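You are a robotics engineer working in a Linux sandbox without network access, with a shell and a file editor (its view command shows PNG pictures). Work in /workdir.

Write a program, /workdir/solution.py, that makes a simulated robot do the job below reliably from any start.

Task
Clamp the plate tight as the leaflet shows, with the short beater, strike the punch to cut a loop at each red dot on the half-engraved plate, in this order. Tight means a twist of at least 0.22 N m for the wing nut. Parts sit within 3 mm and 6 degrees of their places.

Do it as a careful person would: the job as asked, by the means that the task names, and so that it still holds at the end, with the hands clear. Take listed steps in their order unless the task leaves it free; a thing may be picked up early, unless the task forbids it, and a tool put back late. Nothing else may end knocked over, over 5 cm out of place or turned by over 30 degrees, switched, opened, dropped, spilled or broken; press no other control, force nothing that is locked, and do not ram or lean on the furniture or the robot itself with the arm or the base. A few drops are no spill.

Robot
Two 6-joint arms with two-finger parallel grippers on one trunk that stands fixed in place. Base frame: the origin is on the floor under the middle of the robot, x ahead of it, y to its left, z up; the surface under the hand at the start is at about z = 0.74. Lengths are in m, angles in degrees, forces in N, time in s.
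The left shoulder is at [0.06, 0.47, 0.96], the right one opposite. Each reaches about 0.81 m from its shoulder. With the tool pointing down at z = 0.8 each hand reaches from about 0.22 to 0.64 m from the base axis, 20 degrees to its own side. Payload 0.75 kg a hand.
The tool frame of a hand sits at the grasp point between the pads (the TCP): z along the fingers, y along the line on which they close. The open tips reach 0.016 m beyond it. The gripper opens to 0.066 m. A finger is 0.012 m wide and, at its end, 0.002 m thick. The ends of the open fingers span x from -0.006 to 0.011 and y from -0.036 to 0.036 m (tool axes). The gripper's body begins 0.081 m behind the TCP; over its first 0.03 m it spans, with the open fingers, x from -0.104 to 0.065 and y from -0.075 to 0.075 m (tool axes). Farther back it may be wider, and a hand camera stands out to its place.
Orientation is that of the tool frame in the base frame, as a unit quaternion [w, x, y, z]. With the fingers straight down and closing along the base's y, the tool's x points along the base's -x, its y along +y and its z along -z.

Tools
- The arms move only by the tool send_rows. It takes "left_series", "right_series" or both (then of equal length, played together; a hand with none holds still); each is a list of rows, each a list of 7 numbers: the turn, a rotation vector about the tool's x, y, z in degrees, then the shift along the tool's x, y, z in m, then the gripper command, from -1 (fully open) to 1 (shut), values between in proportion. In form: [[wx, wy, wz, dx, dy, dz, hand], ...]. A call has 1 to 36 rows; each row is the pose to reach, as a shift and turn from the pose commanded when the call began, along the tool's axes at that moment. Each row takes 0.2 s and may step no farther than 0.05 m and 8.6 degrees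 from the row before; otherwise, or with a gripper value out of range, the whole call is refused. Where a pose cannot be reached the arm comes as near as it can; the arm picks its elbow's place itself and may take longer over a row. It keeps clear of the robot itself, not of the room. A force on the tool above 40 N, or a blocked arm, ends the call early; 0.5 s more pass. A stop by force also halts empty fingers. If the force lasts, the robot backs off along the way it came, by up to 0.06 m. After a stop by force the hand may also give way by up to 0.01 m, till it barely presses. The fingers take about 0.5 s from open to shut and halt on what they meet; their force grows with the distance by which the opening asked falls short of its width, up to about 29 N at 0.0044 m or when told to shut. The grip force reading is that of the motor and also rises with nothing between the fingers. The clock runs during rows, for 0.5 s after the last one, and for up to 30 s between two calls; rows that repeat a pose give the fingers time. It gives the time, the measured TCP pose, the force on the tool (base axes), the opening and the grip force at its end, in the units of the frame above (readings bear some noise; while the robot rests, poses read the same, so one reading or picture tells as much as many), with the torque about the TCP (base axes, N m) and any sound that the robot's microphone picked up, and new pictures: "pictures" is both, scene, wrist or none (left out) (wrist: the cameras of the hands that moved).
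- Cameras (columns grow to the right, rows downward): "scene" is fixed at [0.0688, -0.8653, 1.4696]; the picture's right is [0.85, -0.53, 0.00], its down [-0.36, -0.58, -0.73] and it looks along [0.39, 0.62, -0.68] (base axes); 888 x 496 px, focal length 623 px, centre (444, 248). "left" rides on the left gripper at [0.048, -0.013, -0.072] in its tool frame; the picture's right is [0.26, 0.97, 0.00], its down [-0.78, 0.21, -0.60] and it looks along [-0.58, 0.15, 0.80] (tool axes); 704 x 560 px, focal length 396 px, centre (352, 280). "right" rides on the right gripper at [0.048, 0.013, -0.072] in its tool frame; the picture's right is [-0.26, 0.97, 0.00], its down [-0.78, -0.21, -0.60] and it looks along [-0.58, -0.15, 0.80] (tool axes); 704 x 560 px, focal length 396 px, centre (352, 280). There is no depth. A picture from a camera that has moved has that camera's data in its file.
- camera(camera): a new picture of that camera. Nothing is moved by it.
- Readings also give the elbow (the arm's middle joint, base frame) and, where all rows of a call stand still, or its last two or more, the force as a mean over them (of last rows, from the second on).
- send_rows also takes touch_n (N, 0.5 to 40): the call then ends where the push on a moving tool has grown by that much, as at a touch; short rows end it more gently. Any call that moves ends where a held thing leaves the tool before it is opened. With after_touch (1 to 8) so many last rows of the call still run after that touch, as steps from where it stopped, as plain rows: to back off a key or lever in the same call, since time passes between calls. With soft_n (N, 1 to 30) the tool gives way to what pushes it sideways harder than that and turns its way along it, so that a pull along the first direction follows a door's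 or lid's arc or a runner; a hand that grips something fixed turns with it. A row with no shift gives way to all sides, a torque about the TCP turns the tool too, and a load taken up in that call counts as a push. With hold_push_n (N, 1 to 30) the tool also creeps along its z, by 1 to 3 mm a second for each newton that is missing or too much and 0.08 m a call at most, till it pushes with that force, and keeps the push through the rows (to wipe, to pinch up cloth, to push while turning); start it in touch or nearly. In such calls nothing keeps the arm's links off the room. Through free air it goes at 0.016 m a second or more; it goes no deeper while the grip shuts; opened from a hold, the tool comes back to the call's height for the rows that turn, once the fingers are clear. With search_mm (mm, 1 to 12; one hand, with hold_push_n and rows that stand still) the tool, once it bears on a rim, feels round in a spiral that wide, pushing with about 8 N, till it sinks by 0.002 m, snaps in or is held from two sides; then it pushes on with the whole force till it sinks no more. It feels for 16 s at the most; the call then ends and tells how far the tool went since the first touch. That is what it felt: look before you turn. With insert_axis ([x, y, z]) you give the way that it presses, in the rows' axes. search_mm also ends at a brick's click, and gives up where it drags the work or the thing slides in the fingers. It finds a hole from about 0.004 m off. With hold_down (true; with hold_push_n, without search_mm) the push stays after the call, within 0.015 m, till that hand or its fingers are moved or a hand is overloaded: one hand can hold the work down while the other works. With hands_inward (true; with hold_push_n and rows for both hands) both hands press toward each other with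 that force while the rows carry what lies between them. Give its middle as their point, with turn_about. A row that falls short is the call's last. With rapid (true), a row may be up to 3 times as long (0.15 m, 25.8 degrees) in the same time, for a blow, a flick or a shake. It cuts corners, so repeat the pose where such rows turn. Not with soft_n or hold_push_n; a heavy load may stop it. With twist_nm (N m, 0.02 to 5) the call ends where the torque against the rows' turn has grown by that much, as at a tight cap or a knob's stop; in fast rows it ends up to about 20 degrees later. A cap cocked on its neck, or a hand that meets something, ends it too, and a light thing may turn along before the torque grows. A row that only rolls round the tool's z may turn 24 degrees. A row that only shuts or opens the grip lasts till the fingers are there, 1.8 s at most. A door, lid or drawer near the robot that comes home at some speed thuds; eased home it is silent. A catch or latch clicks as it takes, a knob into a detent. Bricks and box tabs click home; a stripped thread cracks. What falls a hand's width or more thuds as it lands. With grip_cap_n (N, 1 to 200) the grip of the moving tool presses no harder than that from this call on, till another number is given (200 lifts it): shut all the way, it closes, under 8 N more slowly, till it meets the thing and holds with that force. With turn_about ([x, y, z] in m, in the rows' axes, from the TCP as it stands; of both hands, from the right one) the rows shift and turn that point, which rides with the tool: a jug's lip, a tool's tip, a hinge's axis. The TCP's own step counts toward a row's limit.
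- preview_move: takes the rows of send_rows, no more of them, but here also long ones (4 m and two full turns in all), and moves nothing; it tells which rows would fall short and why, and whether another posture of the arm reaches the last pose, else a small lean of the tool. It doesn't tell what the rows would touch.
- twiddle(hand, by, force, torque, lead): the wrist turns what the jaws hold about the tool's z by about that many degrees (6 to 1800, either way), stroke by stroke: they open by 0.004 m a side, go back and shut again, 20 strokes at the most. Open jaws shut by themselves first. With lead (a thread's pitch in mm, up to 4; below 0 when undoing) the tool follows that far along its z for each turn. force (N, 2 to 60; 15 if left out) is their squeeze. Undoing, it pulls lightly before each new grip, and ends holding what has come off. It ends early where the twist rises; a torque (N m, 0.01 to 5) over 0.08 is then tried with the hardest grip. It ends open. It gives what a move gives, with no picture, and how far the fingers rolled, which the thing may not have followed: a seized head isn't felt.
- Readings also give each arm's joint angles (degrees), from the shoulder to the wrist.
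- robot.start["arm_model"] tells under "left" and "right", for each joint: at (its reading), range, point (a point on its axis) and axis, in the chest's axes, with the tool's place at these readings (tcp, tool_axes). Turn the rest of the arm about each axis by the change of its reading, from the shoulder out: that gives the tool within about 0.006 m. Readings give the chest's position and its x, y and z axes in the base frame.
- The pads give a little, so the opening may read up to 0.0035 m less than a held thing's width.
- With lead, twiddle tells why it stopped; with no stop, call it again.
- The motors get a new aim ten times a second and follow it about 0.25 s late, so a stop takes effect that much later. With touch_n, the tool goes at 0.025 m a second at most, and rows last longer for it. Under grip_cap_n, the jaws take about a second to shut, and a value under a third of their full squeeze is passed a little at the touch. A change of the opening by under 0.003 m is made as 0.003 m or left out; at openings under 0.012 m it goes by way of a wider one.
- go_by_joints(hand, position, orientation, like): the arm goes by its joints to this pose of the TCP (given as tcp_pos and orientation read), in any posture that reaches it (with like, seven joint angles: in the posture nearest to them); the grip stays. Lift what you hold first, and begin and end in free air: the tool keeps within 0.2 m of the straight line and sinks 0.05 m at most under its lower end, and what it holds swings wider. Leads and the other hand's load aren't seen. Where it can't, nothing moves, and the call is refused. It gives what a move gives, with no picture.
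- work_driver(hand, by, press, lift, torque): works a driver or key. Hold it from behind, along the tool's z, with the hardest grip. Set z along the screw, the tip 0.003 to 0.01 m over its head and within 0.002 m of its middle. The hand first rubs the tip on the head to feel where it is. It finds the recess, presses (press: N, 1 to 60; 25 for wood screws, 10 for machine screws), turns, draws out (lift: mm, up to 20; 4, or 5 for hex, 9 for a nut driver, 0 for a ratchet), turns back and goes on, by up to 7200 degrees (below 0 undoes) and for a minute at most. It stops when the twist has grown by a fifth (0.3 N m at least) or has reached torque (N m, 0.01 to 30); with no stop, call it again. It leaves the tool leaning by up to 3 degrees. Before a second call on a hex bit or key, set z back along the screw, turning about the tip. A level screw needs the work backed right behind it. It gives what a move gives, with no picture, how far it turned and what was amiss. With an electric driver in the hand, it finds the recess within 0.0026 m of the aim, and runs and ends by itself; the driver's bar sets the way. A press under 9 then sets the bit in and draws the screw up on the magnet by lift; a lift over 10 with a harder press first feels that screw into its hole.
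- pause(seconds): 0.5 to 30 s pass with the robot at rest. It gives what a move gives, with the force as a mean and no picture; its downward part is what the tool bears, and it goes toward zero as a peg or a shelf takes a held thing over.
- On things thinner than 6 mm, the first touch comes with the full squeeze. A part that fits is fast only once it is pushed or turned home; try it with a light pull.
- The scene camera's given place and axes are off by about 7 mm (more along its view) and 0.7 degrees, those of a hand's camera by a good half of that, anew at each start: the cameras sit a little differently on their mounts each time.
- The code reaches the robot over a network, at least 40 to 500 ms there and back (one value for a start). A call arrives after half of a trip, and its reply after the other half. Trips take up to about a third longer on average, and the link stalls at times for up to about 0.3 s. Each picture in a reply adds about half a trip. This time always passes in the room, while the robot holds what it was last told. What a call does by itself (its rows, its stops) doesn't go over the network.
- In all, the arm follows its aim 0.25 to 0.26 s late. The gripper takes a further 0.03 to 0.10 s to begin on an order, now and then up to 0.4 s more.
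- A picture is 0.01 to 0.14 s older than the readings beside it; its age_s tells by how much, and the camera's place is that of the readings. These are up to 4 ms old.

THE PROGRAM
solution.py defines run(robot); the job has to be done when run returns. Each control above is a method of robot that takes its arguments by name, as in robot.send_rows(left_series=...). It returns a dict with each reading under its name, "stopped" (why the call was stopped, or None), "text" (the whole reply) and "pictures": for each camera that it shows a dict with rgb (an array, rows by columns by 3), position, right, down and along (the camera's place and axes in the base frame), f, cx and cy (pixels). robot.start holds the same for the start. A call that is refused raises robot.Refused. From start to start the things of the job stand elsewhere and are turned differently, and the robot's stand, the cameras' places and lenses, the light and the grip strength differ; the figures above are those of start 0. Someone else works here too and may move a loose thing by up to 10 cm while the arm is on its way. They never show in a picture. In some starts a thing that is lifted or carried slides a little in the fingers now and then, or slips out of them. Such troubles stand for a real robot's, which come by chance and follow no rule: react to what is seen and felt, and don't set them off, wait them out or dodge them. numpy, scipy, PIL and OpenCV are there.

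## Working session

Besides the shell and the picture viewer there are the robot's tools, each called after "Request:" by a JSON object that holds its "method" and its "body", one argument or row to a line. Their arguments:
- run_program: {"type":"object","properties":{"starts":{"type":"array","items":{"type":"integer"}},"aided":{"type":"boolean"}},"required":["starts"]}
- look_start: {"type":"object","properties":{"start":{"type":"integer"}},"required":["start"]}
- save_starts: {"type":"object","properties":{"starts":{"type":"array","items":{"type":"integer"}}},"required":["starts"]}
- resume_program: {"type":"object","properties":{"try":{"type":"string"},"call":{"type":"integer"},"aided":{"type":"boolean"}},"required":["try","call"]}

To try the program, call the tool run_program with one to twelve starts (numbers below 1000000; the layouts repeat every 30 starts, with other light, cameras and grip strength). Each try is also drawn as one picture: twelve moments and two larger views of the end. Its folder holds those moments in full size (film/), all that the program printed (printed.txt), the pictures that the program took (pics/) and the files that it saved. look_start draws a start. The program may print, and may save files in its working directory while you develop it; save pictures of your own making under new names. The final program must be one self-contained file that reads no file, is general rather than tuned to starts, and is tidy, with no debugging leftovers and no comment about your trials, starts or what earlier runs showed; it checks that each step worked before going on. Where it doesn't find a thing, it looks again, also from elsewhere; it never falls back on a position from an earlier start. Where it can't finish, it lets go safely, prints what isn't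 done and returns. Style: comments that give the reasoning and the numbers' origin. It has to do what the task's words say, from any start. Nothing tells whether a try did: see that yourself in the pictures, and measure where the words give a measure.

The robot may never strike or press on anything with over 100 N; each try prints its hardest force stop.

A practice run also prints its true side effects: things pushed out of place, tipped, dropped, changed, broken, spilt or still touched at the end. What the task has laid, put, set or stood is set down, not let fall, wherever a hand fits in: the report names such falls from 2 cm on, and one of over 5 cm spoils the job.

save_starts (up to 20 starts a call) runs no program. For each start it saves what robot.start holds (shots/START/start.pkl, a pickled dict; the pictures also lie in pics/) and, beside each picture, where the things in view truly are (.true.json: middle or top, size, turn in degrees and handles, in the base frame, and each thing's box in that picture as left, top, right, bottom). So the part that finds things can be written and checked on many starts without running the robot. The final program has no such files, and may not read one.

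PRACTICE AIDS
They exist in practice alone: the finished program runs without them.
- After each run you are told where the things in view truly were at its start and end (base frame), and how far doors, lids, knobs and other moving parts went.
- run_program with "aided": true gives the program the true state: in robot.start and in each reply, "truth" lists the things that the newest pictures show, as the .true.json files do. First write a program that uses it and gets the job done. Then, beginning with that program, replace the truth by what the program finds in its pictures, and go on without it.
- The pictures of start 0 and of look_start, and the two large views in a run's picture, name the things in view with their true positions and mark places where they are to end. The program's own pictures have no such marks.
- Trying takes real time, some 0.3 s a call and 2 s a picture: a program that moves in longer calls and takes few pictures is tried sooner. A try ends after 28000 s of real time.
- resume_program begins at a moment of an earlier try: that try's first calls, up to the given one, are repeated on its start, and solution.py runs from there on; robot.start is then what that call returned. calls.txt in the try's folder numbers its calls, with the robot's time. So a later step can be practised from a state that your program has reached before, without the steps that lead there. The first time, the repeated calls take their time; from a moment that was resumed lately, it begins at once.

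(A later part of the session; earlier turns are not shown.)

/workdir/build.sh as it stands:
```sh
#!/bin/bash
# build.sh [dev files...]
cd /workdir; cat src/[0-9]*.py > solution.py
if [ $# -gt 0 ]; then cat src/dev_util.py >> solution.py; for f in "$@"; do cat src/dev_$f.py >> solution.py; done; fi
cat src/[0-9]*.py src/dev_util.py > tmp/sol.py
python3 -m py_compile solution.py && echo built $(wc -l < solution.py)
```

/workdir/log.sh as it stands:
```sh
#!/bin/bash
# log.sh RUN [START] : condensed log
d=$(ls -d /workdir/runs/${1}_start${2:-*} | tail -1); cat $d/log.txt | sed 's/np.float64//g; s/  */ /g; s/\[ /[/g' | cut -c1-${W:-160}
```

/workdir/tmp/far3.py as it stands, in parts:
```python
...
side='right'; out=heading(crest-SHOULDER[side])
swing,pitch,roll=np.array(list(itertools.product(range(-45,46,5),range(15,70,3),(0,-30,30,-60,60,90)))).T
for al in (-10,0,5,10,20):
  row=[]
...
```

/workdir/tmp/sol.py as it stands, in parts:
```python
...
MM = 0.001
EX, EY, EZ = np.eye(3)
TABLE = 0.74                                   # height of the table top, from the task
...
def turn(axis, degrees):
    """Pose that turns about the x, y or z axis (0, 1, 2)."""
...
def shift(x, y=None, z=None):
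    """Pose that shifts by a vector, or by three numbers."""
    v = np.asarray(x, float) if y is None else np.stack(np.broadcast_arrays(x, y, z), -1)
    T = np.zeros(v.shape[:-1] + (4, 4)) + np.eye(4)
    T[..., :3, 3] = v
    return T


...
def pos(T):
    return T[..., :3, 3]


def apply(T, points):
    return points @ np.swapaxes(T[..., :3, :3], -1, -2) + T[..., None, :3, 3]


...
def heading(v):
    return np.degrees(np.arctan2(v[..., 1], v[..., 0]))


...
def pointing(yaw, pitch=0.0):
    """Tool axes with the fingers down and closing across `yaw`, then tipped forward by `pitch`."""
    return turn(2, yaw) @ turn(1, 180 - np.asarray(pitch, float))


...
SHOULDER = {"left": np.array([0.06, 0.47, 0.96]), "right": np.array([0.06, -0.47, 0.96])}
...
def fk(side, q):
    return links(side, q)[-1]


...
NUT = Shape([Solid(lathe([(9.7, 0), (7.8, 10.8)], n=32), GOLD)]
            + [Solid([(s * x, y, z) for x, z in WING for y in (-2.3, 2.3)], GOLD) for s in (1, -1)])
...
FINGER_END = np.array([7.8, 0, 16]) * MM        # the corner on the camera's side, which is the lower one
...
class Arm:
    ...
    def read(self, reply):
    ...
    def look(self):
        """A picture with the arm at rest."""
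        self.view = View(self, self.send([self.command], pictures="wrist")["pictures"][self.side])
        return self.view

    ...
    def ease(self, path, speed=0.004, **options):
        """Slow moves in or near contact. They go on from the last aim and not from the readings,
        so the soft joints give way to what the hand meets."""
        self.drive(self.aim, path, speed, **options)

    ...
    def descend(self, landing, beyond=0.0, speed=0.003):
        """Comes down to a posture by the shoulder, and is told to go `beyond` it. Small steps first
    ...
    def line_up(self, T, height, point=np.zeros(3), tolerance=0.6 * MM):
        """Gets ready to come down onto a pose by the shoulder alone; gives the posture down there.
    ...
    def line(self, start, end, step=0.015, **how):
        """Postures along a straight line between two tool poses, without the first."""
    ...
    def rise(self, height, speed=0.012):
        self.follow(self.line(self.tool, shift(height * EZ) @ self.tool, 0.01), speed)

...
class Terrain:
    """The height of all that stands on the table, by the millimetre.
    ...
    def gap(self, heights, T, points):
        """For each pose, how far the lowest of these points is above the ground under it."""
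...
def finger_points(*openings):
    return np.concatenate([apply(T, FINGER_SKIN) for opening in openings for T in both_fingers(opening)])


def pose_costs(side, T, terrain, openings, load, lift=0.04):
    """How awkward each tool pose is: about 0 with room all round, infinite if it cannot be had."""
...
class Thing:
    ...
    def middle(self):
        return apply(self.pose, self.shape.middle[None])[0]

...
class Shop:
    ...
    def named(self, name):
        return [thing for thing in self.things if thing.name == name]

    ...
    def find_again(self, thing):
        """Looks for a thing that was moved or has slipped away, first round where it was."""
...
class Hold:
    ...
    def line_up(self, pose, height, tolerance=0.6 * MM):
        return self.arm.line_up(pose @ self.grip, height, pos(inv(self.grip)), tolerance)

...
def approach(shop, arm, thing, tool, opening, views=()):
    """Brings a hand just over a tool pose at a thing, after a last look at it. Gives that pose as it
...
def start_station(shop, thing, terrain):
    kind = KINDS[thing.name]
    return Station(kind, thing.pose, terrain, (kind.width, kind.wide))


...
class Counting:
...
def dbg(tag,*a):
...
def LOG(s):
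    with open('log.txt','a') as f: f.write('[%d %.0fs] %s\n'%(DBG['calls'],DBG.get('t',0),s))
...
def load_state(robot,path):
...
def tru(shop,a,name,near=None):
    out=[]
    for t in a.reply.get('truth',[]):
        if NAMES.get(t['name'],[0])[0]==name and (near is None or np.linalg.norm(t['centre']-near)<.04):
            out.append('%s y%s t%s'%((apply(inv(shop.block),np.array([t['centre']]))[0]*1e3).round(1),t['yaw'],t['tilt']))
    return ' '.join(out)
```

Request:
{"method": "run_program", "body": {
  "starts": [123,133,136,138,139,143,146],
  "aided": true
}}

```text
start 123: the program ran to its end; ended at 332 s after 114 calls; force stops 0; side effects: none; picture: runs/067_start123/film.png
truly, at the start (base frame, m): round anvil middle [0.435, 0.3, 0.749], turned -37.0 degrees; leather ring middle [0.567, 0.141, 0.749], turned 84.0 degrees; half-engraved plate middle [0.373, 0.155, 0.754], turned -179.0 degrees; heel post middle [0.495, -0.354, 0.76], turned 177.0 degrees; clamp strap middle [0.621, -0.314, 0.746], turned -20.0 degrees; heel post middle [0.454, -0.556, 0.76], turned -47.0 degrees; clamp strap middle [0.345, -0.325, 0.746], turned -19.0 degrees; heel post middle [0.556, -0.345, 0.76], turned 172.0 degrees; clamp strap middle [0.332, -0.219, 0.746], turned 50.0 degrees; wing nut middle [0.723, -0.477, 0.747], turned 119.0 degrees; wing nut middle [0.569, -0.605, 0.747], turned 134.0 degrees; wing nut middle [0.684, -0.164, 0.747], turned -104.0 degrees; short beater middle [0.496, -0.446, 0.762], turned 3.0 degrees; teal punch middle [0.552, 0.286, 0.806], turned -107.0 degrees; punch stand middle [0.554, 0.288, 0.761], turned -107.0 degrees
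truly, at the end (base frame, m): round anvil middle [0.435, 0.3, 0.749], turned -37.0 degrees; leather ring middle [0.567, 0.141, 0.749], turned 84.0 degrees; half-engraved plate middle [0.373, 0.155, 0.754], turned -179.0 degrees; heel post middle [0.495, -0.354, 0.76], turned 177.0 degrees; clamp strap middle [0.621, -0.314, 0.746], turned -20.0 degrees; heel post middle [0.454, -0.556, 0.76], turned -47.0 degrees; clamp strap middle [0.345, -0.325, 0.746], turned -19.0 degrees; heel post middle [0.556, -0.345, 0.76], turned 172.0 degrees; clamp strap middle [0.332, -0.219, 0.746], turned 50.0 degrees; wing nut middle [0.723, -0.477, 0.747], turned 119.0 degrees; wing nut middle [0.569, -0.605, 0.747], turned 134.0 degrees; wing nut middle [0.615, -0.262, 0.747], turned -159.0 degrees; short beater middle [0.496, -0.446, 0.762], turned 3.0 degrees; leaflet middle [0.84, -0.132, 0.873], turned -88.0 degrees; teal punch middle [0.552, 0.286, 0.806], turned -107.0 degrees; punch stand middle [0.554, 0.288, 0.761], turned -107.0 degrees

start 133: the program ran to its end; ended at 163 s after 65 calls; force stops 0; side effects: none; picture: runs/067_start133/film.png
truly, at the start (base frame, m): round anvil middle [0.313, 0.175, 0.749], turned -50.0 degrees; leather ring middle [0.566, 0.311, 0.749], turned -117.0 degrees; half-engraved plate middle [0.351, 0.322, 0.754], turned -91.0 degrees; heel post middle [0.555, -0.118, 0.76], turned 40.0 degrees; clamp strap middle [0.412, -0.156, 0.746], turned 111.0 degrees; heel post middle [0.317, -0.271, 0.76], turned -46.0 degrees; clamp strap middle [0.49, -0.245, 0.746], turned -152.0 degrees; heel post middle [0.288, -0.151, 0.76], turned -42.0 degrees; clamp strap middle [0.579, -0.2, 0.746], turned -166.0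 degrees; wing nut middle [0.318, -0.095, 0.747], turned -37.0 degrees; wing nut middle [0.631, -0.044, 0.747], turned 136.0 degrees; wing nut middle [0.416, -0.281, 0.747], turned -3.0 degrees; short beater middle [0.652, -0.424, 0.762], turned 50.0 degrees
truly, at the end (base frame, m): round anvil middle [0.313, 0.175, 0.749], turned -50.0 degrees; leather ring middle [0.566, 0.311, 0.749], turned -117.0 degrees; half-engraved plate middle [0.351, 0.322, 0.754], turned -91.0 degrees; heel post middle [0.486, -0.19, 0.76], turned -19.0 degrees; clamp strap middle [0.412, -0.156, 0.746], turned 111.0 degrees; clamp strap middle [0.49, -0.245, 0.746], turned -152.0 degrees; clamp strap middle [0.579, -0.2, 0.746], turned -166.0 degrees; wing nut middle [0.631, -0.044, 0.747], turned 136.0 degrees; wing nut middle [0.416, -0.281, 0.747], turned -3.0 degrees; short beater middle [0.652, -0.424, 0.762], turned 50.0 degrees; teal punch middle [0.556, 0.471, 0.806], turned -52.0 degrees; punch stand middle [0.555, 0.473, 0.761], turned -52.0 degrees; leaflet middle [0.79, 0.077, 0.873], turned -85.0 degrees

start 136: the program crashed; ended at 432 s after 202 calls; force stops 0; side effects: none; picture: runs/067_start136/film.png
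truly, at the start (base frame, m): round anvil middle [0.371, 0.39, 0.749], turned 174.0 degrees; leather ring middle [0.623, 0.205, 0.749], turned -98.0 degrees; half-engraved plate middle [0.411, 0.251, 0.754], turned -94.0 degrees; heel post middle [0.403, -0.368, 0.76], turned -153.0 degrees; clamp strap middle [0.328, -0.203, 0.746], turned 63.0 degrees; heel post middle [0.544, -0.303, 0.76], turned -145.0 degrees; clamp strap middle [0.68, -0.453, 0.746], turned 30.0 degrees; heel post middle [0.491, -0.26, 0.76], turned 122.0 degrees; clamp strap middle [0.558, -0.244, 0.746], turned 16.0 degrees; wing nut middle [0.409, -0.273, 0.747], turned -95.0 degrees; wing nut middle [0.345, -0.314, 0.747], turned 66.0 degrees; wing nut middle [0.649, -0.228, 0.747], turned -144.0 degrees; short beater middle [0.456, -0.495, 0.762], turned -38.0 degrees
truly, at the end (base frame, m): round anvil middle [0.371, 0.39, 0.749], turned 174.0 degrees; leather ring middle [0.623, 0.205, 0.749], turned -98.0 degrees; half-engraved plate middle [0.411, 0.251, 0.754], turned -94.0 degrees; heel post middle [0.403, -0.368, 0.76], turned -153.0 degrees; clamp strap middle [0.328, -0.203, 0.746], turned 63.0 degrees; heel post middle [0.544, -0.303, 0.76], turned -145.0 degrees; clamp strap middle [0.68, -0.453, 0.746], turned 30.0 degrees; heel post middle [0.491, -0.26, 0.76], turned 122.0 degrees; clamp strap middle [0.558, -0.244, 0.746], turned 16.0 degrees; wing nut middle [0.409, -0.273, 0.747], turned -95.0 degrees; wing nut middle [0.345, -0.314, 0.747], turned 66.0 degrees; wing nut middle [0.649, -0.228, 0.747], turned -144.0 degrees; short beater middle [0.456, -0.495, 0.762], turned -38.0 degrees; teal punch middle [0.616, 0.345, 0.806], turned -114.0 degrees; punch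 stand middle [0.618, 0.347, 0.761], turned -114.0 degrees
Traceback (most recent call last):
  File "solution.py", line 2971, in run
    shop.survey(); save_state(shop,'cal')
    ~~~~~~~~~~~^^
  File "solution.py", line 1775, in survey
    self.things += [Thing(look.name, look.shape, T) for T in self.find([look], look.count, views)]
                                                             ~~~~~~~~~^^^^^^^^^^^^^^^^^^^^^^^^^^^
  File "solution.py", line 1757, in find
    raise Failed(f"a {looks[0].name} was not found")
<run_path>.Failed: a stand was not found

start 138: the program ran to its end; ended at 185 s after 63 calls; force stops 0; side effects: none; picture: runs/067_start138/film.png
truly, at the start (base frame, m): round anvil middle [0.488, 0.444, 0.749], turned -14.0 degrees; leather ring middle [0.54, 0.255, 0.749], turned -90.0 degrees; half-engraved plate middle [0.367, 0.21, 0.754], turned -179.0 degrees; heel post middle [0.539, -0.147, 0.76], turned -60.0 degrees; clamp strap middle [0.482, -0.228, 0.746], turned -1.0 degrees; heel post middle [0.541, -0.307, 0.76], turned 177.0 degrees; clamp strap middle [0.324, -0.377, 0.746], turned 84.0 degrees; heel post middle [0.374, -0.214, 0.76], turned 73.0 degrees; clamp strap middle [0.325, -0.245, 0.746], turned -95.0 degrees; wing nut middle [0.703, -0.265, 0.747], turned -23.0 degrees; wing nut middle [0.303, -0.169, 0.747], turned -47.0 degrees; wing nut middle [0.569, -0.21, 0.747], turned 167.0 degrees; short beater middle [0.452, -0.448, 0.762], turned 93.0 degrees; leaflet middle [0.758, 0.006, 0.873], turned -83.0 degrees; teal punch middle [0.671, 0.289, 0.806], turned -99.0 degrees
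truly, at the end (base frame, m): round anvil middle [0.488, 0.444, 0.749], turned -14.0 degrees; leather ring middle [0.54, 0.255, 0.749], turned -90.0 degrees; half-engraved plate middle [0.367, 0.21, 0.754], turned -179.0 degrees; heel post middle [0.539, -0.147, 0.76], turned -60.0 degrees; clamp strap middle [0.482, -0.228, 0.746], turned -1.0 degrees; heel post middle [0.541, -0.307, 0.76], turned 177.0 degrees; clamp strap middle [0.324, -0.377, 0.746], turned 84.0 degrees; heel post middle [0.374, -0.214, 0.76], turned 73.0 degrees; clamp strap middle [0.325, -0.245, 0.746], turned -95.0 degrees; wing nut middle [0.631, -0.265, 0.747], turned -2.0 degrees; wing nut middle [0.303, -0.169, 0.747], turned -47.0 degrees; wing nut middle [0.569, -0.21, 0.747], turned 167.0 degrees; short beater middle [0.452, -0.448, 0.762], turned 93.0 degrees; leaflet middle [0.758, 0.006, 0.873], turned -83.0 degrees

start 139: the program ran to its end; ended at 97 s after 47 calls; force stops 0; side effects: none; picture: runs/067_start139/film.png
truly, at the start (base frame, m): leather ring middle [0.601, 0.198, 0.749], turned -87.0 degrees; half-engraved plate middle [0.402, 0.264, 0.754], turned 87.0 degrees; heel post middle [0.325, -0.223, 0.76], turned 94.0 degrees; clamp strap middle [0.457, -0.264, 0.746], turned -24.0 degrees; heel post middle [0.562, -0.288, 0.76], turned -138.0 degrees; clamp strap middle [0.378, -0.262, 0.746], turned 93.0 degrees; heel post middle [0.528, -0.349, 0.76], turned 96.0 degrees; clamp strap middle [0.33, -0.36, 0.746], turned -80.0 degrees; wing nut middle [0.636, -0.33, 0.747], turned -98.0 degrees; wing nut middle [0.456, -0.405, 0.747], turned -55.0 degrees; wing nut middle [0.62, -0.22, 0.747], turned -40.0 degrees; short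 beater middle [0.434, -0.531, 0.762], turned 31.0 degrees; teal punch middle [0.599, 0.343, 0.806], turned -113.0 degrees; punch stand middle [0.601, 0.345, 0.761], turned -113.0 degrees
truly, at the end (base frame, m): round anvil middle [0.557, 0.473, 0.749], turned -14.0 degrees; leather ring middle [0.601, 0.198, 0.749], turned -87.0 degrees; half-engraved plate middle [0.402, 0.264, 0.754], turned 87.0 degrees; heel post middle [0.325, -0.223, 0.76], turned 94.0 degrees; clamp strap middle [0.457, -0.264, 0.746], turned -24.0 degrees; heel post middle [0.562, -0.288, 0.76], turned -138.0 degrees; clamp strap middle [0.378, -0.262, 0.746], turned 93.0 degrees; heel post middle [0.528, -0.349, 0.76], turned 96.0 degrees; clamp strap middle [0.33, -0.36, 0.746], turned -80.0 degrees; wing nut middle [0.636, -0.33, 0.747], turned -98.0 degrees; wing nut middle [0.456, -0.405, 0.747], turned -55.0 degrees; wing nut middle [0.62, -0.22, 0.747], turned -40.0 degrees; short beater middle [0.434, -0.531, 0.762], turned 31.0 degrees; teal punch middle [0.599, 0.343, 0.806], turned -113.0 degrees; punch stand middle [0.601, 0.345, 0.761], turned -113.0 degrees

start 143: the program ran to its end; ended at 163 s after 62 calls; force stops 0; side effects: none; picture: runs/067_start143/film.png
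truly, at the start (base frame, m): round anvil middle [0.383, 0.42, 0.749], turned -1.0 degrees; leather ring middle [0.576, 0.287, 0.749], turned -87.0 degrees; half-engraved plate middle [0.378, 0.272, 0.754], turned -172.0 degrees; heel post middle [0.472, -0.21, 0.76], turned 13.0 degrees; clamp strap middle [0.544, -0.166, 0.746], turned -90.0 degrees; heel post middle [0.621, -0.263, 0.76], turned 17.0 degrees; clamp strap middle [0.625, -0.17, 0.746], turned 83.0 degrees; clamp strap middle [0.412, -0.257, 0.746], turned -40.0 degrees; wing nut middle [0.41, -0.152, 0.747], turned -86.0 degrees; wing nut middle [0.683, -0.151, 0.747], turned 76.0 degrees; wing nut middle [0.52, -0.307, 0.747], turned -133.0 degrees; short beater middle [0.65, -0.437, 0.762], turned 175.0 degrees; teal punch middle [0.529, 0.442, 0.806], turned -118.0 degrees
truly, at the end (base frame, m): round anvil middle [0.383, 0.42, 0.749], turned -1.0 degrees; leather ring middle [0.576, 0.287, 0.749], turned -87.0 degrees; half-engraved plate middle [0.378, 0.272, 0.754], turned -172.0 degrees; heel post middle [0.621, -0.263, 0.76], turned 17.0 degrees; clamp strap middle [0.625, -0.17, 0.746], turned 83.0 degrees; heel post middle [0.336, -0.132, 0.76], turned 79.0 degrees; wing nut middle [0.41, -0.152, 0.747], turned -86.0 degrees; wing nut middle [0.685, -0.203, 0.747], turned 98.0 degrees; wing nut middle [0.52, -0.307, 0.747], turned -133.0 degrees; short beater middle [0.65, -0.437, 0.762], turned 175.0 degrees; teal punch middle [0.529, 0.442, 0.806], turned -118.0 degrees; punch stand middle [0.531, 0.443, 0.761], turned -118.0 degrees; leaflet middle [0.837, 0.088, 0.873], turned -97.0 degrees

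start 146: the program ran to its end; ended at 363 s after 139 calls; force stops 0; side effects: none; picture: runs/067_start146/film.png
truly, at the start (base frame, m): round anvil middle [0.422, 0.453, 0.749], turned 86.0 degrees; leather ring middle [0.606, 0.258, 0.749], turned -86.0 degrees; half-engraved plate middle [0.402, 0.26, 0.754], turned 11.0 degrees; heel post middle [0.419, -0.132, 0.76], turned 154.0 degrees; clamp strap middle [0.498, -0.184, 0.746], turned -134.0 degrees; heel post middle [0.651, -0.228, 0.76], turned 49.0 degrees; clamp strap middle [0.508, -0.342, 0.746], turned 137.0 degrees; heel post middle [0.644, -0.085, 0.76], turned -64.0 degrees; clamp strap middle [0.68, -0.286, 0.746], turned -172.0 degrees; wing nut middle [0.365, -0.139, 0.747], turned 74.0 degrees; wing nut middle [0.755, -0.262, 0.747], turned 65.0 degrees; wing nut middle [0.32, -0.03, 0.747], turned -70.0 degrees; short beater middle [0.563, -0.441, 0.762], turned 12.0 degrees
truly, at the end (base frame, m): round anvil middle [0.422, 0.453, 0.749], turned 86.0 degrees; leather ring middle [0.606, 0.258, 0.749], turned -86.0 degrees; half-engraved plate middle [0.402, 0.26, 0.754], turned 11.0 degrees; heel post middle [0.419, -0.132, 0.76], turned 154.0 degrees; clamp strap middle [0.498, -0.184, 0.746], turned -134.0 degrees; heel post middle [0.651, -0.228, 0.76], turned 49.0 degrees; clamp strap middle [0.508, -0.342, 0.746], turned 137.0 degrees; clamp strap middle [0.68, -0.286, 0.746], turned -172.0 degrees; wing nut middle [0.365, -0.139, 0.747], turned 74.0 degrees; wing nut middle [0.773, -0.31, 0.747], turned 126.0 degrees; wing nut middle [0.32, -0.03, 0.747], turned -70.0 degrees; short beater middle [0.563, -0.441, 0.762], turned 12.0 degrees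; leaflet middle [0.83, 0.009, 0.873], turned -80.0 degrees; teal punch middle [0.687, 0.407, 0.806], turned -125.0 degrees
trouble: the nut is not where it was
trouble: the nut is not where it was
trouble: the nut is not where it was
trouble: the nut is not where it was
```

```bash
cd /workdir; for s in 123 133 136 138 139 143 146; do echo "== $s"; W=200 ./log.sh 067 $s | grep -v "find \(ring\|plate\|beater\|strap\|anvil\|post\) 0\|line_up\|descend\|STATE" | head -50; done
```

```text
== 123
[47 106s] find stand 0 [(0.95)]
[47 106s] find nut 0 [(0.88), (0.84), (0.56)]
[50 139s] find nut 1 [(0.88), (0.84), (0.43)]
[78 212s] find nut 2 [(0.86), (0.85), (0.49)]
[78 212s] rake nut right 3.587 [696.47 -170.94 753.21] [-8.57 -89.59 0. ] 41.47 14.03
[80 246s] take nut m0.82/153 [1.1 0.3 -1.1] #1
[85 253s] hooked [0.68 0.24 -1.14] [-7. -4.1 3. ] #2
[87 259s] raked [-0.84 0.38 -1.78] [11.5 4.7 -5.6] #3
[92 270s] find nut 0 [(0.52)] [678.57 -216.05 752.48] [-0. 0.94 -0.34]
[96 283s] find nut 1 [(0.67)] [678.32 -215.85 752.97] [0. 0.94 -0.34]
[96 283s] found nut [669.86 -207.35 748.64] -135.2 -0.3402 [(array([684., -164., 747.]), -104.0, 110), (array([669., -203., 747.]), -135.0, 110)]
[96 283s] rake nut right 1.715 [678.32 -215.85 752.97] [-49.27 -75.3 0. ] 39.13 6.948
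[98 302s] take nut m0.91/103 [0.9 0.4 -1. ] #4
[107 314s] hooked [-0.44 -1.26 0.14] [-7.9 -2.9 3.2] #5
[109 320s] raked [-0.73 0.14 -1.47] [10.3 2.3 -5. ] #6
[114 331s] find nut 0 [(0.75)] [619.6 -277.06 751.7 ] [0. 0.94 -0.34]
[114 331s] found nut [615.54 -265.78 747.35] -160.2 -0.3412 [(array([615., -262., 747.]), -159.0, 110)]
[114 331s] least [('strap', 0.1), ('strap', 0.3), ('strap', 0.1), ('nut', 1.5), ('nut', 0.8), ('post', 0.0), ('post', 0.1), ('post', 0.0), ('nut', 1.9)]
== 133
[38 88s] ADRIFT left 0.044 [-0.39 0.37 -3.57 0.01 1.83 -0.1 ] [-14. 45. 31. 0. 96. -1.]
[40 90s] anchor [0.01 -0.02 0.03 0. -0.03 0. ]
[48 102s] find stand 0 [(0.62)]
[48 102s] find nut 0 [(0.94), (0.94), (0.95)]
[48 102s] fetch post True right 1.18 [0.56 -0.11 0.74] [0.49 -0.18 0.74]
[51 141s] take post m0.69/110 [-0.7 -0.3 0.4] #1
[55 146s] at [0.06 -0.19 0.06] [-0.8 -0.16 0.23] 16.245127
[56 148s] width 0.0168
[57 149s] lifted post 9.988 9.508 [2.94 0.98] [1.7 1.1 -5.3]
[59 155s] held post m0.83/93 #2
[62 158s] down 0.3742
[65 163s] least [('strap', 0.3), ('strap', 0.1), ('strap', 0.0), ('nut', 1.4), ('nut', inf), ('nut', 0.8), ('post', 0.0), ('post', 0.1), ('post', 0.1)]
== 136
[47 105s] find stand 0 []
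[72 157s] find stand 1 []
[98 213s] find stand 2 []
[124 264s] find stand 3 []
[150 319s] find stand 4 []
[176 378s] find stand 5 []
[202 432s] Traceback (most recent call last):
 File "solution.py", line 2971, in run
 shop.survey(); save_state(shop,'cal')
 ~~~~~~~~~~~^^
 File "solution.py", line 1775, in survey
 self.things += [Thing(look.name, look.shape, T) for T in self.find([look], look.count, views)]
 ~~~~~~~~~^^^^^^^^^^^^^^^^^^^^^^^^^^^
 File "solution.py", line 1757, in find
 raise Failed(f"a {looks[0].name} was not found")
<run_path>.Failed: a stand was not found

== 138
[47 115s] find stand 0 [(0.95)]
[47 115s] find nut 0 [(0.98), (0.87), (0.86)]
[47 115s] rake nut right 2.34 [709.48 -247.24 751.56] [-89.52 6.25 0. ] 44.14 6.699
[50 154s] take nut m0.93/103 [1. 0.5 0.6] #1
[56 164s] hooked [0.54 0.25 -0.63] [-8.7 -3.5 4. ] #2
[58 172s] raked [1.05 0.11 0.57] [9.5 4.2 -5.2] #3
[63 184s] find nut 0 [(0.97)] [634.67 -247.48 750.05] [0. 0.94 -0.34]
[63 184s] found nut [634.46 -259.45 745.68] -1.001 -0.3428 [(array([631., -265., 747.]), -2.0, 110)]
[63 184s] least [('strap', 0.0), ('strap', 0.2), ('strap', 0.1), ('nut', 1.4), ('nut', 1.0), ('post', 0.0), ('post', 1.1), ('post', 0.1), ('nut', 2.1)]
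== 139
[47 97s] find stand 0 [(0.95)]
[47 97s] find nut 0 [(0.92), (0.91), (0.76)]
[47 97s] least [('strap', 0.3), ('strap', 0.0), ('strap', 0.1), ('nut', 1.3), ('nut', 0.8), ('nut', 0.9), ('post', 0.1), ('post', 0.0), ('post', 0.1)]
== 143
[47 101s] find stand 0 [(0.91)]
[47 101s] find nut 0 [(0.93), (0.87), (0.9)]
[47 101s] rake nut right 2.761 [669.47 -146.91 751.99] [-19.62 -72.61 0. ] 43.14 2.127
[50 141s] take nut m0.92/120 [0.3 -0.3 0.3] #1
[55 147s] hooked [0.77 0.41 -0.25] [-1.3 -1.7 3.7] #2
[57 152s] raked [0.03 1.45 -0.15] [9.1 7.1 -6.9] #3
[62 162s] find nut 0 [(0.96)] [671.52 -203.98 751.72] [0. 0.94 -0.34]
[62 162s] found nut [683.37 -202.23 747.36] 98.39 -0.3418 [(array([685., -203., 747.]), 98.0, 110)]
[62 162s] least [('strap', 0.3), ('strap', 2.2), ('strap', 0.0), ('nut', 0.8), ('nut', 0.8), ('post', 0.0), ('post', 0.0), ('post', 0.3), ('nut', 1.9)]
== 146
[47 96s] find stand 0 [(0.87)]
[47 96s] find nut 0 [(0.98), (0.95), (0.78)]
[47 96s] rake nut right 4.234 [745.86 -257.62 751.36] [-10.13 -76.85 0. ] 48.71 8.161
[50 134s] take nut m0.70/122 [-0.4 -0.9 2. ] #1
[55 140s] hooked [1.25 -0.81 0.5 ] [-14.2 -2.6 4.2] #2
[57 146s] raked [0.66 0.65 -0.94] [11.5 1.3 -7. ] #3
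[62 155s] find nut 0 [(0.98)] [753.12 -289.78 752.72] [-0. 0.94 -0.34]
[62 155s] found nut [765.01 -291.31 748.38] 82.68 -0.3401 [(array([755., -262., 747.]), 65.0, 110), (array([764., -290., 747.]), 83.0, 110)]
[62 155s] rake nut right 4.351 [753.12 -289.78 752.72] [-14.16 -63.97 0. ] 45.99 2.013
[64 169s] take nut m0.63/109 [-0.2 -0.6 0.8] #4
[68 174s] hooked [1.24 2.15 1.08] [-16.5 -4.9 3.3] #5
[70 178s] raked [0.29 0.9 1.35] [12.8 1.4 -5.6] #6
[75 188s] find nut 0 [(0.99)] [761.33 -324.37 752.7 ] [-0. 0.94 -0.34]
[75 188s] found nut [771.69 -318.35 748.36] 120.2 -0.3404 [(array([771., -317., 747.]), 120.0, 110)]
[75 188s] rake nut right 4.551 [761.33 -324.37 752.7 ] [-28.58 45.05 0. ] 48.26 7.131
[77 205s] take nut m0.76/129 [-0.2 -0.3 1.1] #7
[83 211s] hooked [0.76 -0.54 1.14] [-3.9 -0.4 3.6] #8
[85 215s] raked [0.57 0.43 2.04] [12.4 4.8 -6.8] #9
[90 224s] find nut 0 [(0.92)] [752.72 -285.61 752.52] [-0. 0.94 -0.34]
[90 224s] found nut [764.6 -283.96 748.18] 97.91 -0.3405 [(array([755., -262., 747.]), 65.0, 110), (array([764., -282., 747.]), 98.0, 110)]
[90 224s] rake nut right 4.983 [752.72 -285.61 752.52] [-6.93 -52.15 0. ] 45.02 3.468
[92 240s] take nut m0.69/101 [0.3 -0.5 0.8] #10
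[96 244s] hooked [1.38 -0.46 0.25] [-11.8 -4.4 3.5] #11
[98 248s] raked [0.47 0.84 0.49] [14.8 3.3 -5.2] #12
[103 257s] find nut 0 [(0.66)] [764.74 -318.08 751.15] [0. 0.94 -0.34]
[103 257s] found nut [775. -311.88 746.81] 121.1 -0.3401 [(array([773., -310., 747.]), 126.0, 99)]
[103 257s] rake nut right 3.732 [764.74 -318.08 751.15] [-54. -6.08 0. ] 57.16 11.73
[105 271s] take nut m0.37/94 [-0.7 -0.9 0.9] #13
[105 271s] TROUBLE the nut is not where it was
[112 283s] find nut 0 [(0.68)] [764.5 -318.45 751.42] [0. 0.94 -0.34]
[112 283s] found nut [774.72 -312.16 747.09] 121.6 -0.3397 [(array([773., -310., 747.]), 126.0, 99), (array([773., -310., 747.]), 126.0, 99)]
[112 283s] rake nut right 4.851 [764.5 -318.45 751.42] [-27.52 46.83 0. ] 49.2 6.608
[114 296s] take nut m0.44/124 [0.5 -0.8 0.2] #14
[114 296s] TROUBLE the nut is not where it was
[121 308s] find nut 0 [(0.63)] [764.93 -318.29 751.33] [0. 0.94 -0.34]
[121 308s] found nut [775.12 -311.96 747. ] 121.9 -0.3397 [(array([773., -310., 747.]), 126.0, 99), (array([773., -310., 747.]), 126.0, 99)]
[121 308s] rake nut right 4.742 [764.93 -318.29 751.33] [-39.37 58.31 0. ] 51.03 10.21
[123 321s] take nut m0.38/105 [-0. -1.1 0.2] #15
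[123 321s] TROUBLE the nut is not where it was
[130 334s] find nut 0 [(0.62)] [764.67 -318.47 751.5 ] [0. 0.94 -0.34]
[130 334s] found nut [774.83 -312.09 747.17] 122.1 -0.3397 [(array([773., -310., 747.]), 126.0, 99), (array([773., -310., 747.]), 126.0, 99)]
[130 334s] rake nut right 5.836 [764.67 -318.47 751.5 ] [-6.94 -31.8 0. ] 48.19 10.45
[132 350s] take nut m0.44/108 [-0.2 -0.7 0.7] #16
[132 350s] TROUBLE the nut is not where it was
[139 362s] find nut 0 [(0.91)] [762.52 -319.44 752.29] [0.15 0.98 -0.16]
[139 362s] found nut [772.59 -311.9 750.21] 125.4 -0.1631 [(array([773., -310., 747.]), 126.0, 99), (array([773., -310., 747.]), 126.0, 99)]
[139 362s] least [('strap', 0.0), ('strap', 0.1), ('strap', 0.7), ('nut', 0.8), ('nut', 0.8), ('post', 0.6), ('post', 0.1), ('post', 1.6), ('nut', inf)]
```

```bash
cd /workdir; cat src/55_search.py
```

```text
# ----------------------------------------------------------------------------------------------
# Finding things. Views are laid onto one level chart; there a coloured thing shows as its
# footprint and a metal one as the circle of its top. Each likely spot is then put to the test
# by fitting the thing's shape to the views.
# ----------------------------------------------------------------------------------------------

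def worktop(block):
    """Corners of the table up to the leaflet's back; the block is screwed down on its middle line."""
    return pos(block)[:2] + np.array([[-0.22, -0.615], [0.38, 0.615]])


def resting(shape, T=np.eye(4)):
    """The turn T, with the shape's middle over the origin and its lowest point at height zero."""
    T = shift(-apply(T, shape.middle[None])[0]) @ T
    return shift(0, 0, -apply(T, shape.corners)[:, 2].min()) @ T


class Look:
    """How a sort of thing is recognised.

    `colour`: its redness and yellowness over the table's, and their spread (none for bare metal);
    `period`: the turn after which it looks the same; `rests`: the ways it lies on a level top.
    """

    def __init__(self, name, count, shape, colour, period, *rests):
        self.name, self.count, self.shape, self.colour, self.period = name, count, shape, colour, period
        self.rests = [resting(shape, T) for T in rests or [np.eye(4)]]


LOOKS = [
    Look("stand", 1, STAND, (0.15, 0.26, 0.06), 0),
    Look("ring", 1, RING, (0.41, 0.36, 0.08), 0),
    Look("plate", 1, PLATE, None, 360),
    Look("beater", 1, BEATER, (0.26, 0.05, 0.09), 360),
    Look("strap", 3, STRAP, (-0.41, -0.43, 0.16), 180),
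    Look("nut", 3, NUT, (0.18, 0.55, 0.16), 360, turn(0, 110), np.eye(4)),
    Look("anvil", 1, ANVIL, None, 0),
    Look("post", 3, POST, None, 0),
]
FALLEN = [Look("post", 1, POST, None, 180, turn(1, 90)), Look("punch", 1, PUNCH, (-0.65, -0.08, 0.2), 360, turn(1, 87.7))]


def correlate(values, kernel):
    return cv2.filter2D(values.astype(np.float32), -1, kernel.astype(np.float32), borderType=cv2.BORDER_CONSTANT)


def under(shape, T, cell):
    """The cells round the origin that lie under a shape."""
    n = int((shape.radius + 12 * MM) / cell)
    x, y = np.mgrid[-n:n + 1, -n:n + 1] * cell
    covered = sum(solid.roof(T, x, y) for solid in shape.solids) > 0
    return covered & (np.hypot(x, y) > shape.hollow[0] * MM) if shape is RING else covered


def footprint(shape, T, cell):
    """A kernel that is positive under a shape and negative in a strip round it, each part summing to one."""
    covered = under(shape, T, cell)
    away = cv2.distanceTransform((~covered).astype(np.uint8), cv2.DIST_L2, 3) * cell
    strip = (away > 4 * MM) & (away < 12 * MM)
    return covered / covered.sum() - 0.7 * strip / strip.sum()


def contour(shape, T, cell):
    """A kernel that answers to `edge_directions` along a shape's footprint."""
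    covered = cv2.GaussianBlur(under(shape, T, cell).astype(np.float32), (0, 0), 0.9)
    kernel = (np.gradient(covered, axis=0) + 1j * np.gradient(covered, axis=1)) ** 2
    return kernel / abs(kernel).sum()


def mosaic(chart, views, others, measure):
    """The mean over the views of some measure of their features, with zero where none sees the chart."""
    total, weight = 0, 0.01
    for view in views:
        F, seen = chart.lay(view, others)
        if seen.any():
            total, weight = total + measure(F - view.arm.table_colour) * seen, weight + seen
    return total / weight + np.zeros(chart.points.shape[:2])


def edge_directions(F):
    """Edges as complex numbers of twice their normal's angle, so that either contrast adds up."""
    F = cv2.GaussianBlur(F, (0, 0), 0.7) * [1, 2, 1.5]
    g = np.gradient(F, axis=0) + 1j * np.gradient(F, axis=1)
    return (g ** 2).sum(-1) / ((abs(g) ** 2).sum(-1) + 0.035 ** 2)


def likely_spots(views, look, rest, area, level, others):
    """Poses where a thing may lie in one way, the likeliest first."""
    height, margin = apply(rest, look.shape.corners)[:, 2].max(), np.array([[-0.02], [0.02]])
    yaws = np.arange(0, look.period, 10) if look.period and look.shape is not PLATE else [0]
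    if look.colour:
        chart = Chart(*area + margin, level + 0.7 * height, 2 * MM)
        like = mosaic(chart, views, others,
                      lambda F: np.exp(-0.5 * ((F[..., 1:] - look.colour[:2]) ** 2).sum(-1) / look.colour[2] ** 2))
        scores = np.array([correlate(like, footprint(look.shape, turn(2, yaw) @ rest, chart.cell)) for yaw in yaws])
    else:
        # A cylinder is seen by the rim of its top, or by its flanks if it lies.
        chart = Chart(*area + margin, level + (height - 0.5 * MM if len(yaws) == 1 else height / 2), 1.25 * MM)
        edges = mosaic(chart, views, others, edge_directions)
        kernels = [contour(look.shape, turn(2, yaw) @ rest, chart.cell) for yaw in yaws]
        scores = 1.5 * np.array([correlate(edges.real, k.real) + correlate(edges.imag, k.imag) for k in kernels])
    score = scores.max(0) * ((chart.points[..., :2] > area[0]) & (chart.points[..., :2] < area[1])).all(-1)
    while score.max() > 0.12:
        at = np.unravel_index(np.argmax(score), score.shape)
        spot = chart.points[at]
        yield shift(spot[0], spot[1], level) @ turn(2, yaws[scores[:, at[0], at[1]].argmax()]) @ rest, score.max()
        score[np.linalg.norm(chart.points - spot, axis=-1) < min(look.shape.radius, 0.04)] = 0


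def clearest(views, shape, T, others, count=3):
    """The few views that show most of a thing."""
    def worth(view):
        points = apply(T, shape.corners[::len(shape.corners) // 24 + 1])
        shown = (view.inside(view.project(points), 4) & ~view.hidden(points, others)).mean()
        return max(shown - 0.3, 0) / np.linalg.norm(pos(view.camera) - points.mean(0))
    worths = np.array([worth(view) for view in views])
    return [views[k] for k in np.argsort(-worths)[:count] if worths[k] > 0]


def dots_heading(views, T):
    """The turn of a plate about its middle that brings its three dots onto the reddest spots."""
    turns = np.arange(0, 360, 2.0)
    points = apply(T @ turn(2, turns), DOTS).reshape(-1, 3)
    score = np.zeros(len(turns))
    for view in views:
        uv = view.project(points)
        red = cv2.dilate(features(view.image)[..., 1] - view.arm.table_colour[1], np.ones((7, 7)))
        score += (np.clip(sample(red, uv) - 0.35, -0.1, 0.3) * (view.inside(uv) & ~view.hidden(points))).reshape(-1, 3).sum(1)
    return turns[np.argmax(np.convolve(np.r_[score[-1], score, score[0]], np.ones(3), "valid"))], score.max()


def examine(views, look, guess, others, dropped):
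    """The best fit of a thing near a guessed pose. If it was dropped, it may lean on something."""
    views = clearest(views, look.shape, guess, others)
    if not views:
        return Fit(guess, 0.0, 0, None)
    spin = 15 if look.period else 0.01
    prior = freedom([8, 8, 1.5], [0.5, 0.5, spin])
    reach = 7 * MM * views[0].f / np.linalg.norm(pos(views[0].camera) - pos(guess))
    reaches = np.round(np.geomspace(reach, 3, 5))
    middle = apply(guess, look.shape.middle[None])[0]
    if look.name == "plate":
        guess = fit_shape(views, look.shape, guess, prior, reaches, others).pose
        heading_, seen = dots_heading(views, guess)
        guess = guess @ turn(2, heading_)
        if seen < 0.3:
            return Fit(guess, 0.0, 0, None)
    elif look.period == 360:
        # A footprint says little about which way round a thing lies.
        starts = about(middle, turn(2, np.arange(0, 360, 30 if look.name == "nut" else 180))) @ guess
        guess = max((fit_shape(views[:2], look.shape, T, prior, reaches[::2], others) for T in starts),
                    key=lambda fit: fit.match).pose

    def judged(prior):
        # Far from the block the views disagree by a millimetre or two, so each is judged on its own.
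        fit, near = fit_shape(views, look.shape, guess, prior, reaches, others), freedom([1.5] * 3, [0.5, 0.5, 2])
        fit.match = np.mean([fit_shape([view], look.shape, fit.pose, near, (5, 3), others).match for view in views])
        return fit

    fit = judged(prior)
    if dropped and len(views) > 1 and fit.match < 0.6:
        leaning = judged(freedom([8, 8, 8], [15, 15, spin]))
        if leaning.match > fit.match + 0.15:
            return leaning
    return fit


def search(views, look, standing, count, area, base=None, dropped=False):
    """Up to `count` things of one sort that are not among those known to be standing there.

    `base`: shape and pose of the block or the plate, to search on that instead of the table.
    """
    level = TABLE if base is None else base[1][2, 3] + PLATE_FLOOR * MM * (base[0] is PLATE)
    others = [(solid, T) for shape, T in standing for solid in shape.solids
              if apply(T, solid.corners)[:, 2].max() > level + 2 * MM and (base is None or T is not base[1] or shape is BLOCK)]
    found = []
    for rest in look.rests:
        tried = 0
        for guess, score in likely_spots(views, look, rest, area, level, others):
            middle = apply(guess, look.shape.middle[None])[0]
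            core = np.array([middle, [*middle[:2], level + 6 * MM]])
            if (any(solid.depth(apply(inv(T), core)).min() < 4 * MM for solid, T in others)
                    or base and np.linalg.norm((middle - pos(base[1]))[:2]) > base[0].radius):
                continue
            found.append(examine(views, look, guess, others, dropped))
            found[-1].rank = found[-1].match + 0.4 * score
            tried += 1
            if tried >= count + (8 if look.name == "post" else 2):
                break
    best = []
    for fit in sorted(found, key=lambda fit: -fit.rank):
        middle = pos(fit.pose @ shift(look.shape.middle))
        if fit.match > 0.3 and all(np.linalg.norm(middle - pos(f.pose @ shift(look.shape.middle))) > 0.016 for f in best):
            best.append(fit)
    return best[:count]


def table_colour(views, block):
    """The table's features as one camera shows them; most of what is round the block is table."""
    chart = Chart(*worktop(block), TABLE, 0.01)
    beside = np.linalg.norm(chart.points - pos(block), axis=-1) > BLOCK.radius + 0.02
    return np.median(np.concatenate([F[seen & beside] for F, seen in map(chart.lay, views)]), 0)


def spot_leaflet(views, block):
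    """The leaflet, which leans on a stand behind the block, by its white lower edge."""
    chart = Chart(pos(block)[:2] + (0.1, -0.42), pos(block)[:2] + (0.38, 0.42), TABLE + 4 * MM, 2 * MM)
    white = mosaic(chart, views, [(solid, block) for solid in BLOCK.solids],
                   lambda F: np.clip(F[..., 0] / 0.45, 0, 1) * (abs(F[..., 1] + 0.03) < 0.1) - 0.5)
    cells = np.stack(np.broadcast_arrays(*np.mgrid[-125:126, -125:126], 0), -1) * 2.0
    yaws, scores = np.arange(-24, 24.1, 1.5), []
    for yaw in yaws:
        x, y = np.moveaxis(cells @ turn(2, yaw)[:3, :3], -1, 0)[:2]
        kernel = (abs(x) < 20) * (abs(y) < 240) * np.where((x > 0) & (abs(y) < 210), 1, -1)
        scores.append(correlate(white, kernel / abs(kernel).sum()))
    k = np.argmax(np.max(scores, (1, 2)))
    return shift(*chart.peak(scores[k])[:2], TABLE) @ turn(2, yaws[k]) if scores[k].max() > 0.1 else None
```

```bash
cd /workdir/tmp; sed -i 's/shop=make(3); t=\[t for t in shop.things if t.name==.nut.\]\[2\]/shop=make(int(sys.argv[1])); t=[t for t in shop.things if t.name=="nut"][int(sys.argv[2])]; shop.things=[x for x in shop.things if x is t or x.name not in SMALL_PARTS]/; s/(0,-30,30,-60,60,90)/(0,-30,30,-60,60,90,-90,180)/; s/for al in (-10,0,5,10,20)/for al in (-10,0,10,20,30)/' far3.py; python3 far3.py 13 1;  python3 far3.py 26 1; ls ../runs/067_start136/pics | head -30; cat m.py
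```

```text
[625.75 -49.44 757.59] 20.475775249025553 [-100.  -60.   20. -165.   14. -168.] [100.  69. 165. 165. 121. 168.]
-10 [' 1(-35,39,60)/ 2(-25,36)', ' 1(-20,39,60)/ 2(0,36)', ' 1(-10,39,60)/ 2(15,36)', ' 1(5,39,60)/ 2(30,42)', ' 2(30,42,90)/10(40,57)']
0 [' 1(-25,39,60)/ 2(-10,36)', ' 1(-20,39,60)/ 2(-5,36)', ' 1(-10,39,60)/ 2(10,36)', ' 1(0,39,60)/ 2(30,48)', ' 2(25,42,90)/16(35,51)']
10 [' 1(-10,39,60)/ 2(-10,42)', ' 1(-10,39,60)/ 2(5,42)', ' 1(-10,39,60)/ 2(15,45)', ' 1(0,39,60)/ 2(25,51)', ' 2(15,42,60)/17(25,45)']
20 [' 1(-10,45,30)/ 2(-5,45)', ' 1(0,45,30)/ 2(5,45)', ' 1(5,45,30)/ 2(15,51)', ' 5(0,45,60)/13(20,51)', ' 5(10,45,60)/17(15,45)']
30 [' 8(-5,48,60)/14(15,63)', ' 7(15,60,30)/ 9(15,60)', ' 9(-10,48,60)/ 9(15,60)', ' 9(-5,48,60)/17(15,54)', '11(5,48,60)/19(5,48)']
[ 748.15 -258.8   757.59] 20.475775249025553 [-100.  -60.   20. -165.   14. -168.] [100.  69. 165. 165. 121. 168.]
-10 [' 1(-20,39,60)/ 2(-30,51)', ' 1(-20,39,60)/ 2(-30,54)', ' 1(-20,39,60)/ 2(-25,48)', ' 1(-15,39,60)/ 2(-25,48)', ' 1(-15,39,60)/ 2(-25,51)']
0 [' 1(-10,42,30)/ 2(-20,48)', ' 1(-10,42,30)/ 2(-20,48)', ' 1(-10,42,30)/ 2(-20,51)', ' 1(-5,42,-30)/ 2(-20,51)', ' 1(-5,42,30)/ 2(-20,54)']
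10 [' 2(-15,54,0)/ 2(-15,54)', ' 2(-15,54,0)/ 2(-15,54)', ' 2(-15,54,0)/ 2(-15,54)', ' 2(-10,51,0)/ 2(-10,51)', ' 2(-10,51,0)/ 2(-10,51)']
20 [' 8(-15,63,-30)/14(-15,63)', ' 7(-15,60,30)/14(-15,63)', ' 7(-15,60,30)/20(-15,66)', ' 7(15,60,-30)/14(15,63)', ' 8(-15,63,30)/14(15,63)']
30 ['22(10,57,-60)/9000(-45,15)', '12(-10,69,-30)/9000(-45,15)', '24(-15,60,60)/9000(-45,15)', '12(-10,69,30)/9000(-45,15)', '22(-10,57,60)/9000(-45,15)']
000_left.json
000_left.png
000_right.json
000_right.png
000_scene.json
000_scene.png
005_right.json
005_right.png
007_right.json
007_right.png
010_right.json
010_right.png
012_right.json
012_right.png
015_right.json
015_right.png
018_right.json
018_right.png
020_right.json
020_right.png
023_right.json
023_right.png
025_right.json
025_right.png
028_right.json
028_right.png
030_right.json
030_right.png
034_left.json
034_left.png
import sys,cv2,glob,numpy as np
# m.py run cols scale names...
r=glob.glob('/workdir/runs/%03d_*'%int(sys.argv[1].split(':')[0])+(sys.argv[1].split(':')[1] if ':' in sys.argv[1] else ''))[0]; cols=int(sys.argv[2]); sc=float(sys.argv[3])
ims=[cv2.imread(r+'/d%03d.jpg'%int(n) if n.isdigit() else r+'/'+n) for n in sys.argv[4:]]
ims=[cv2.resize(i,None,fx=sc,fy=sc,interpolation=cv2.INTER_AREA) for i in ims]
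h=max(i.shape[0] for i in ims); w=max(i.shape[1] for i in ims); M=np.zeros(((len(ims)+cols-1)//cols*h,cols*w,3),np.uint8)
for k,i in enumerate(ims): M[k//cols*h:k//cols*h+i.shape[0],k%cols*w:k%cols*w+i.shape[1]]=i
cv2.imwrite('/workdir/tmp/a.png',M)
```

```bash
cd /workdir; cat > src/dev_p.py <<'EOF'

import traceback,os
def run(robot):
    try:
        robot=Counting(robot)
        k='133' if abs(robot.start['time_s']-102)<2.5 else '146'
        shop=load_state(robot,'/workdir/runs/067_start%s/state_cal.pkl'%k)
        for a in shop.arms.values(): a.read(robot.start)
        thing=max(shop.named('nut'),key=lambda t:t.middle[0]); arm=shop.arms['right']
        for veer in (0,20,0):
            terrain=shop.terrain(thing); fingers=finger_points(0)
            corners=apply(thing.pose,NUT.corners); top=corners[:,2].max(); crest=corners[corners[:,2]>top-3*MM].mean(0)
            out=heading(crest-SHOULDER['right']); way=-.03*turn(2,out+veer)[:3,0]
            sw,p=np.array(list(itertools.product(range(-30,31,5),range(20,66,3)))).T
            T=shift(crest)@turn(2,out+sw)@shift(6*MM,0,0)@pointing(0,p)@shift(-FINGER_END)
            alone=Terrain([(NUT,thing.pose)],0); T=shift(0,0,-alone.gap(alone.tight,T,fingers))@T
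            c=np.max([pose_costs('right',shift(s*way-3*MM*EZ)@T,terrain,(0,),0,.02) for s in (0,.5,1)],0)+p/60
            i=c.argmin(); dbg('plan',c[i],sw[i],p[i],thing.middle*1e3,way*1e3,(pos(T[i]@shift(FINGER_END))[2]-TABLE)*1e3)
            if not np.isfinite(c[i]): break
            tool=approach(shop,arm,thing,T[i],0)
            arm.descend(arm.line_up(tool, 7 * MM, tolerance=1.5 * MM),6*MM)
            dbg("hooked", (pos(arm.tool) - pos(tool)) * 1e3, arm.force, arm.look(),tru(shop,arm,'nut',thing.middle))
            pressed = fk(arm.side, arm.aim)
            for s in (1/3,2/3,1):
                arm.ease(arm.line(fk(arm.side,arm.aim), shift(s*way) @ pressed, 0.01), 0.005)
                dbg("raked", (pos(arm.tool) - pos(tool)) * 1e3, arm.force, arm.look(),tru(shop,arm,'nut',thing.middle))
            arm.rise(.04); thing.pose=shift(way/2)@thing.pose; shop.find_again(thing)
            dbg('least',thing.middle*1e3,start_station(shop,thing,shop.terrain(thing)).least)
    except Exception: LOG(traceback.format_exc()); raise
EOF
./build.sh p; grep -n "^48 \|^47 " runs/067_start133/calls.txt runs/067_start146/calls.txt | cut -c1-150; python3 tmp/m.py 67:136 3 0.6 pics/000_left.png pics/000_scene.png $(cd runs/067_start136; ls pics/*_left.png | sed -n '7,10p')
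```

```text
built 2994
runs/067_start133/calls.txt:47:47 101.2 s send_rows
runs/067_start133/calls.txt:48:48 102.1 s send_rows
runs/067_start146/calls.txt:47:47 96.0 s send_rows
runs/067_start146/calls.txt:48:48 129.0 s send_rows
```

Request:
{"method": "resume_program", "body": {
  "try": "runs/067_start133",
  "call": 48,
  "aided": true
}}

```text
start 133: the program ran to its end; ended at 102 s after 0 calls; force stops 0; side effects: none; picture: runs/068_start133/film.png
truly, at the start (base frame, m): round anvil middle [0.313, 0.175, 0.749], turned -50.0 degrees; leather ring middle [0.566, 0.311, 0.749], turned -117.0 degrees; half-engraved plate middle [0.351, 0.322, 0.754], turned -91.0 degrees; heel post middle [0.555, -0.118, 0.76], turned 40.0 degrees; clamp strap middle [0.412, -0.156, 0.746], turned 111.0 degrees; heel post middle [0.317, -0.271, 0.76], turned -46.0 degrees; clamp strap middle [0.49, -0.245, 0.746], turned -152.0 degrees; heel post middle [0.288, -0.151, 0.76], turned -42.0 degrees; clamp strap middle [0.579, -0.2, 0.746], turned -166.0 degrees; wing nut middle [0.318, -0.095, 0.747], turned -37.0 degrees; wing nut middle [0.631, -0.044, 0.747], turned 136.0 degrees; wing nut middle [0.416, -0.281, 0.747], turned -3.0 degrees; short beater middle [0.652, -0.424, 0.762], turned 50.0 degrees
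truly, at the end (base frame, m): round anvil middle [0.313, 0.175, 0.749], turned -50.0 degrees; leather ring middle [0.566, 0.311, 0.749], turned -117.0 degrees; half-engraved plate middle [0.351, 0.322, 0.754], turned -91.0 degrees; heel post middle [0.555, -0.118, 0.76], turned 40.0 degrees; clamp strap middle [0.412, -0.156, 0.746], turned 111.0 degrees; clamp strap middle [0.49, -0.245, 0.746], turned -152.0 degrees; clamp strap middle [0.579, -0.2, 0.746], turned -166.0 degrees; wing nut middle [0.318, -0.095, 0.747], turned -37.0 degrees; wing nut middle [0.631, -0.044, 0.747], turned 136.0 degrees; wing nut middle [0.416, -0.281, 0.747], turned -3.0 degrees; short beater middle [0.652, -0.424, 0.762], turned 50.0 degrees; teal punch middle [0.556, 0.471, 0.806], turned -52.0 degrees; punch stand middle [0.555, 0.473, 0.761], turned -52.0 degrees; leaflet middle [0.79, 0.077, 0.873], turned -85.0 degrees
```

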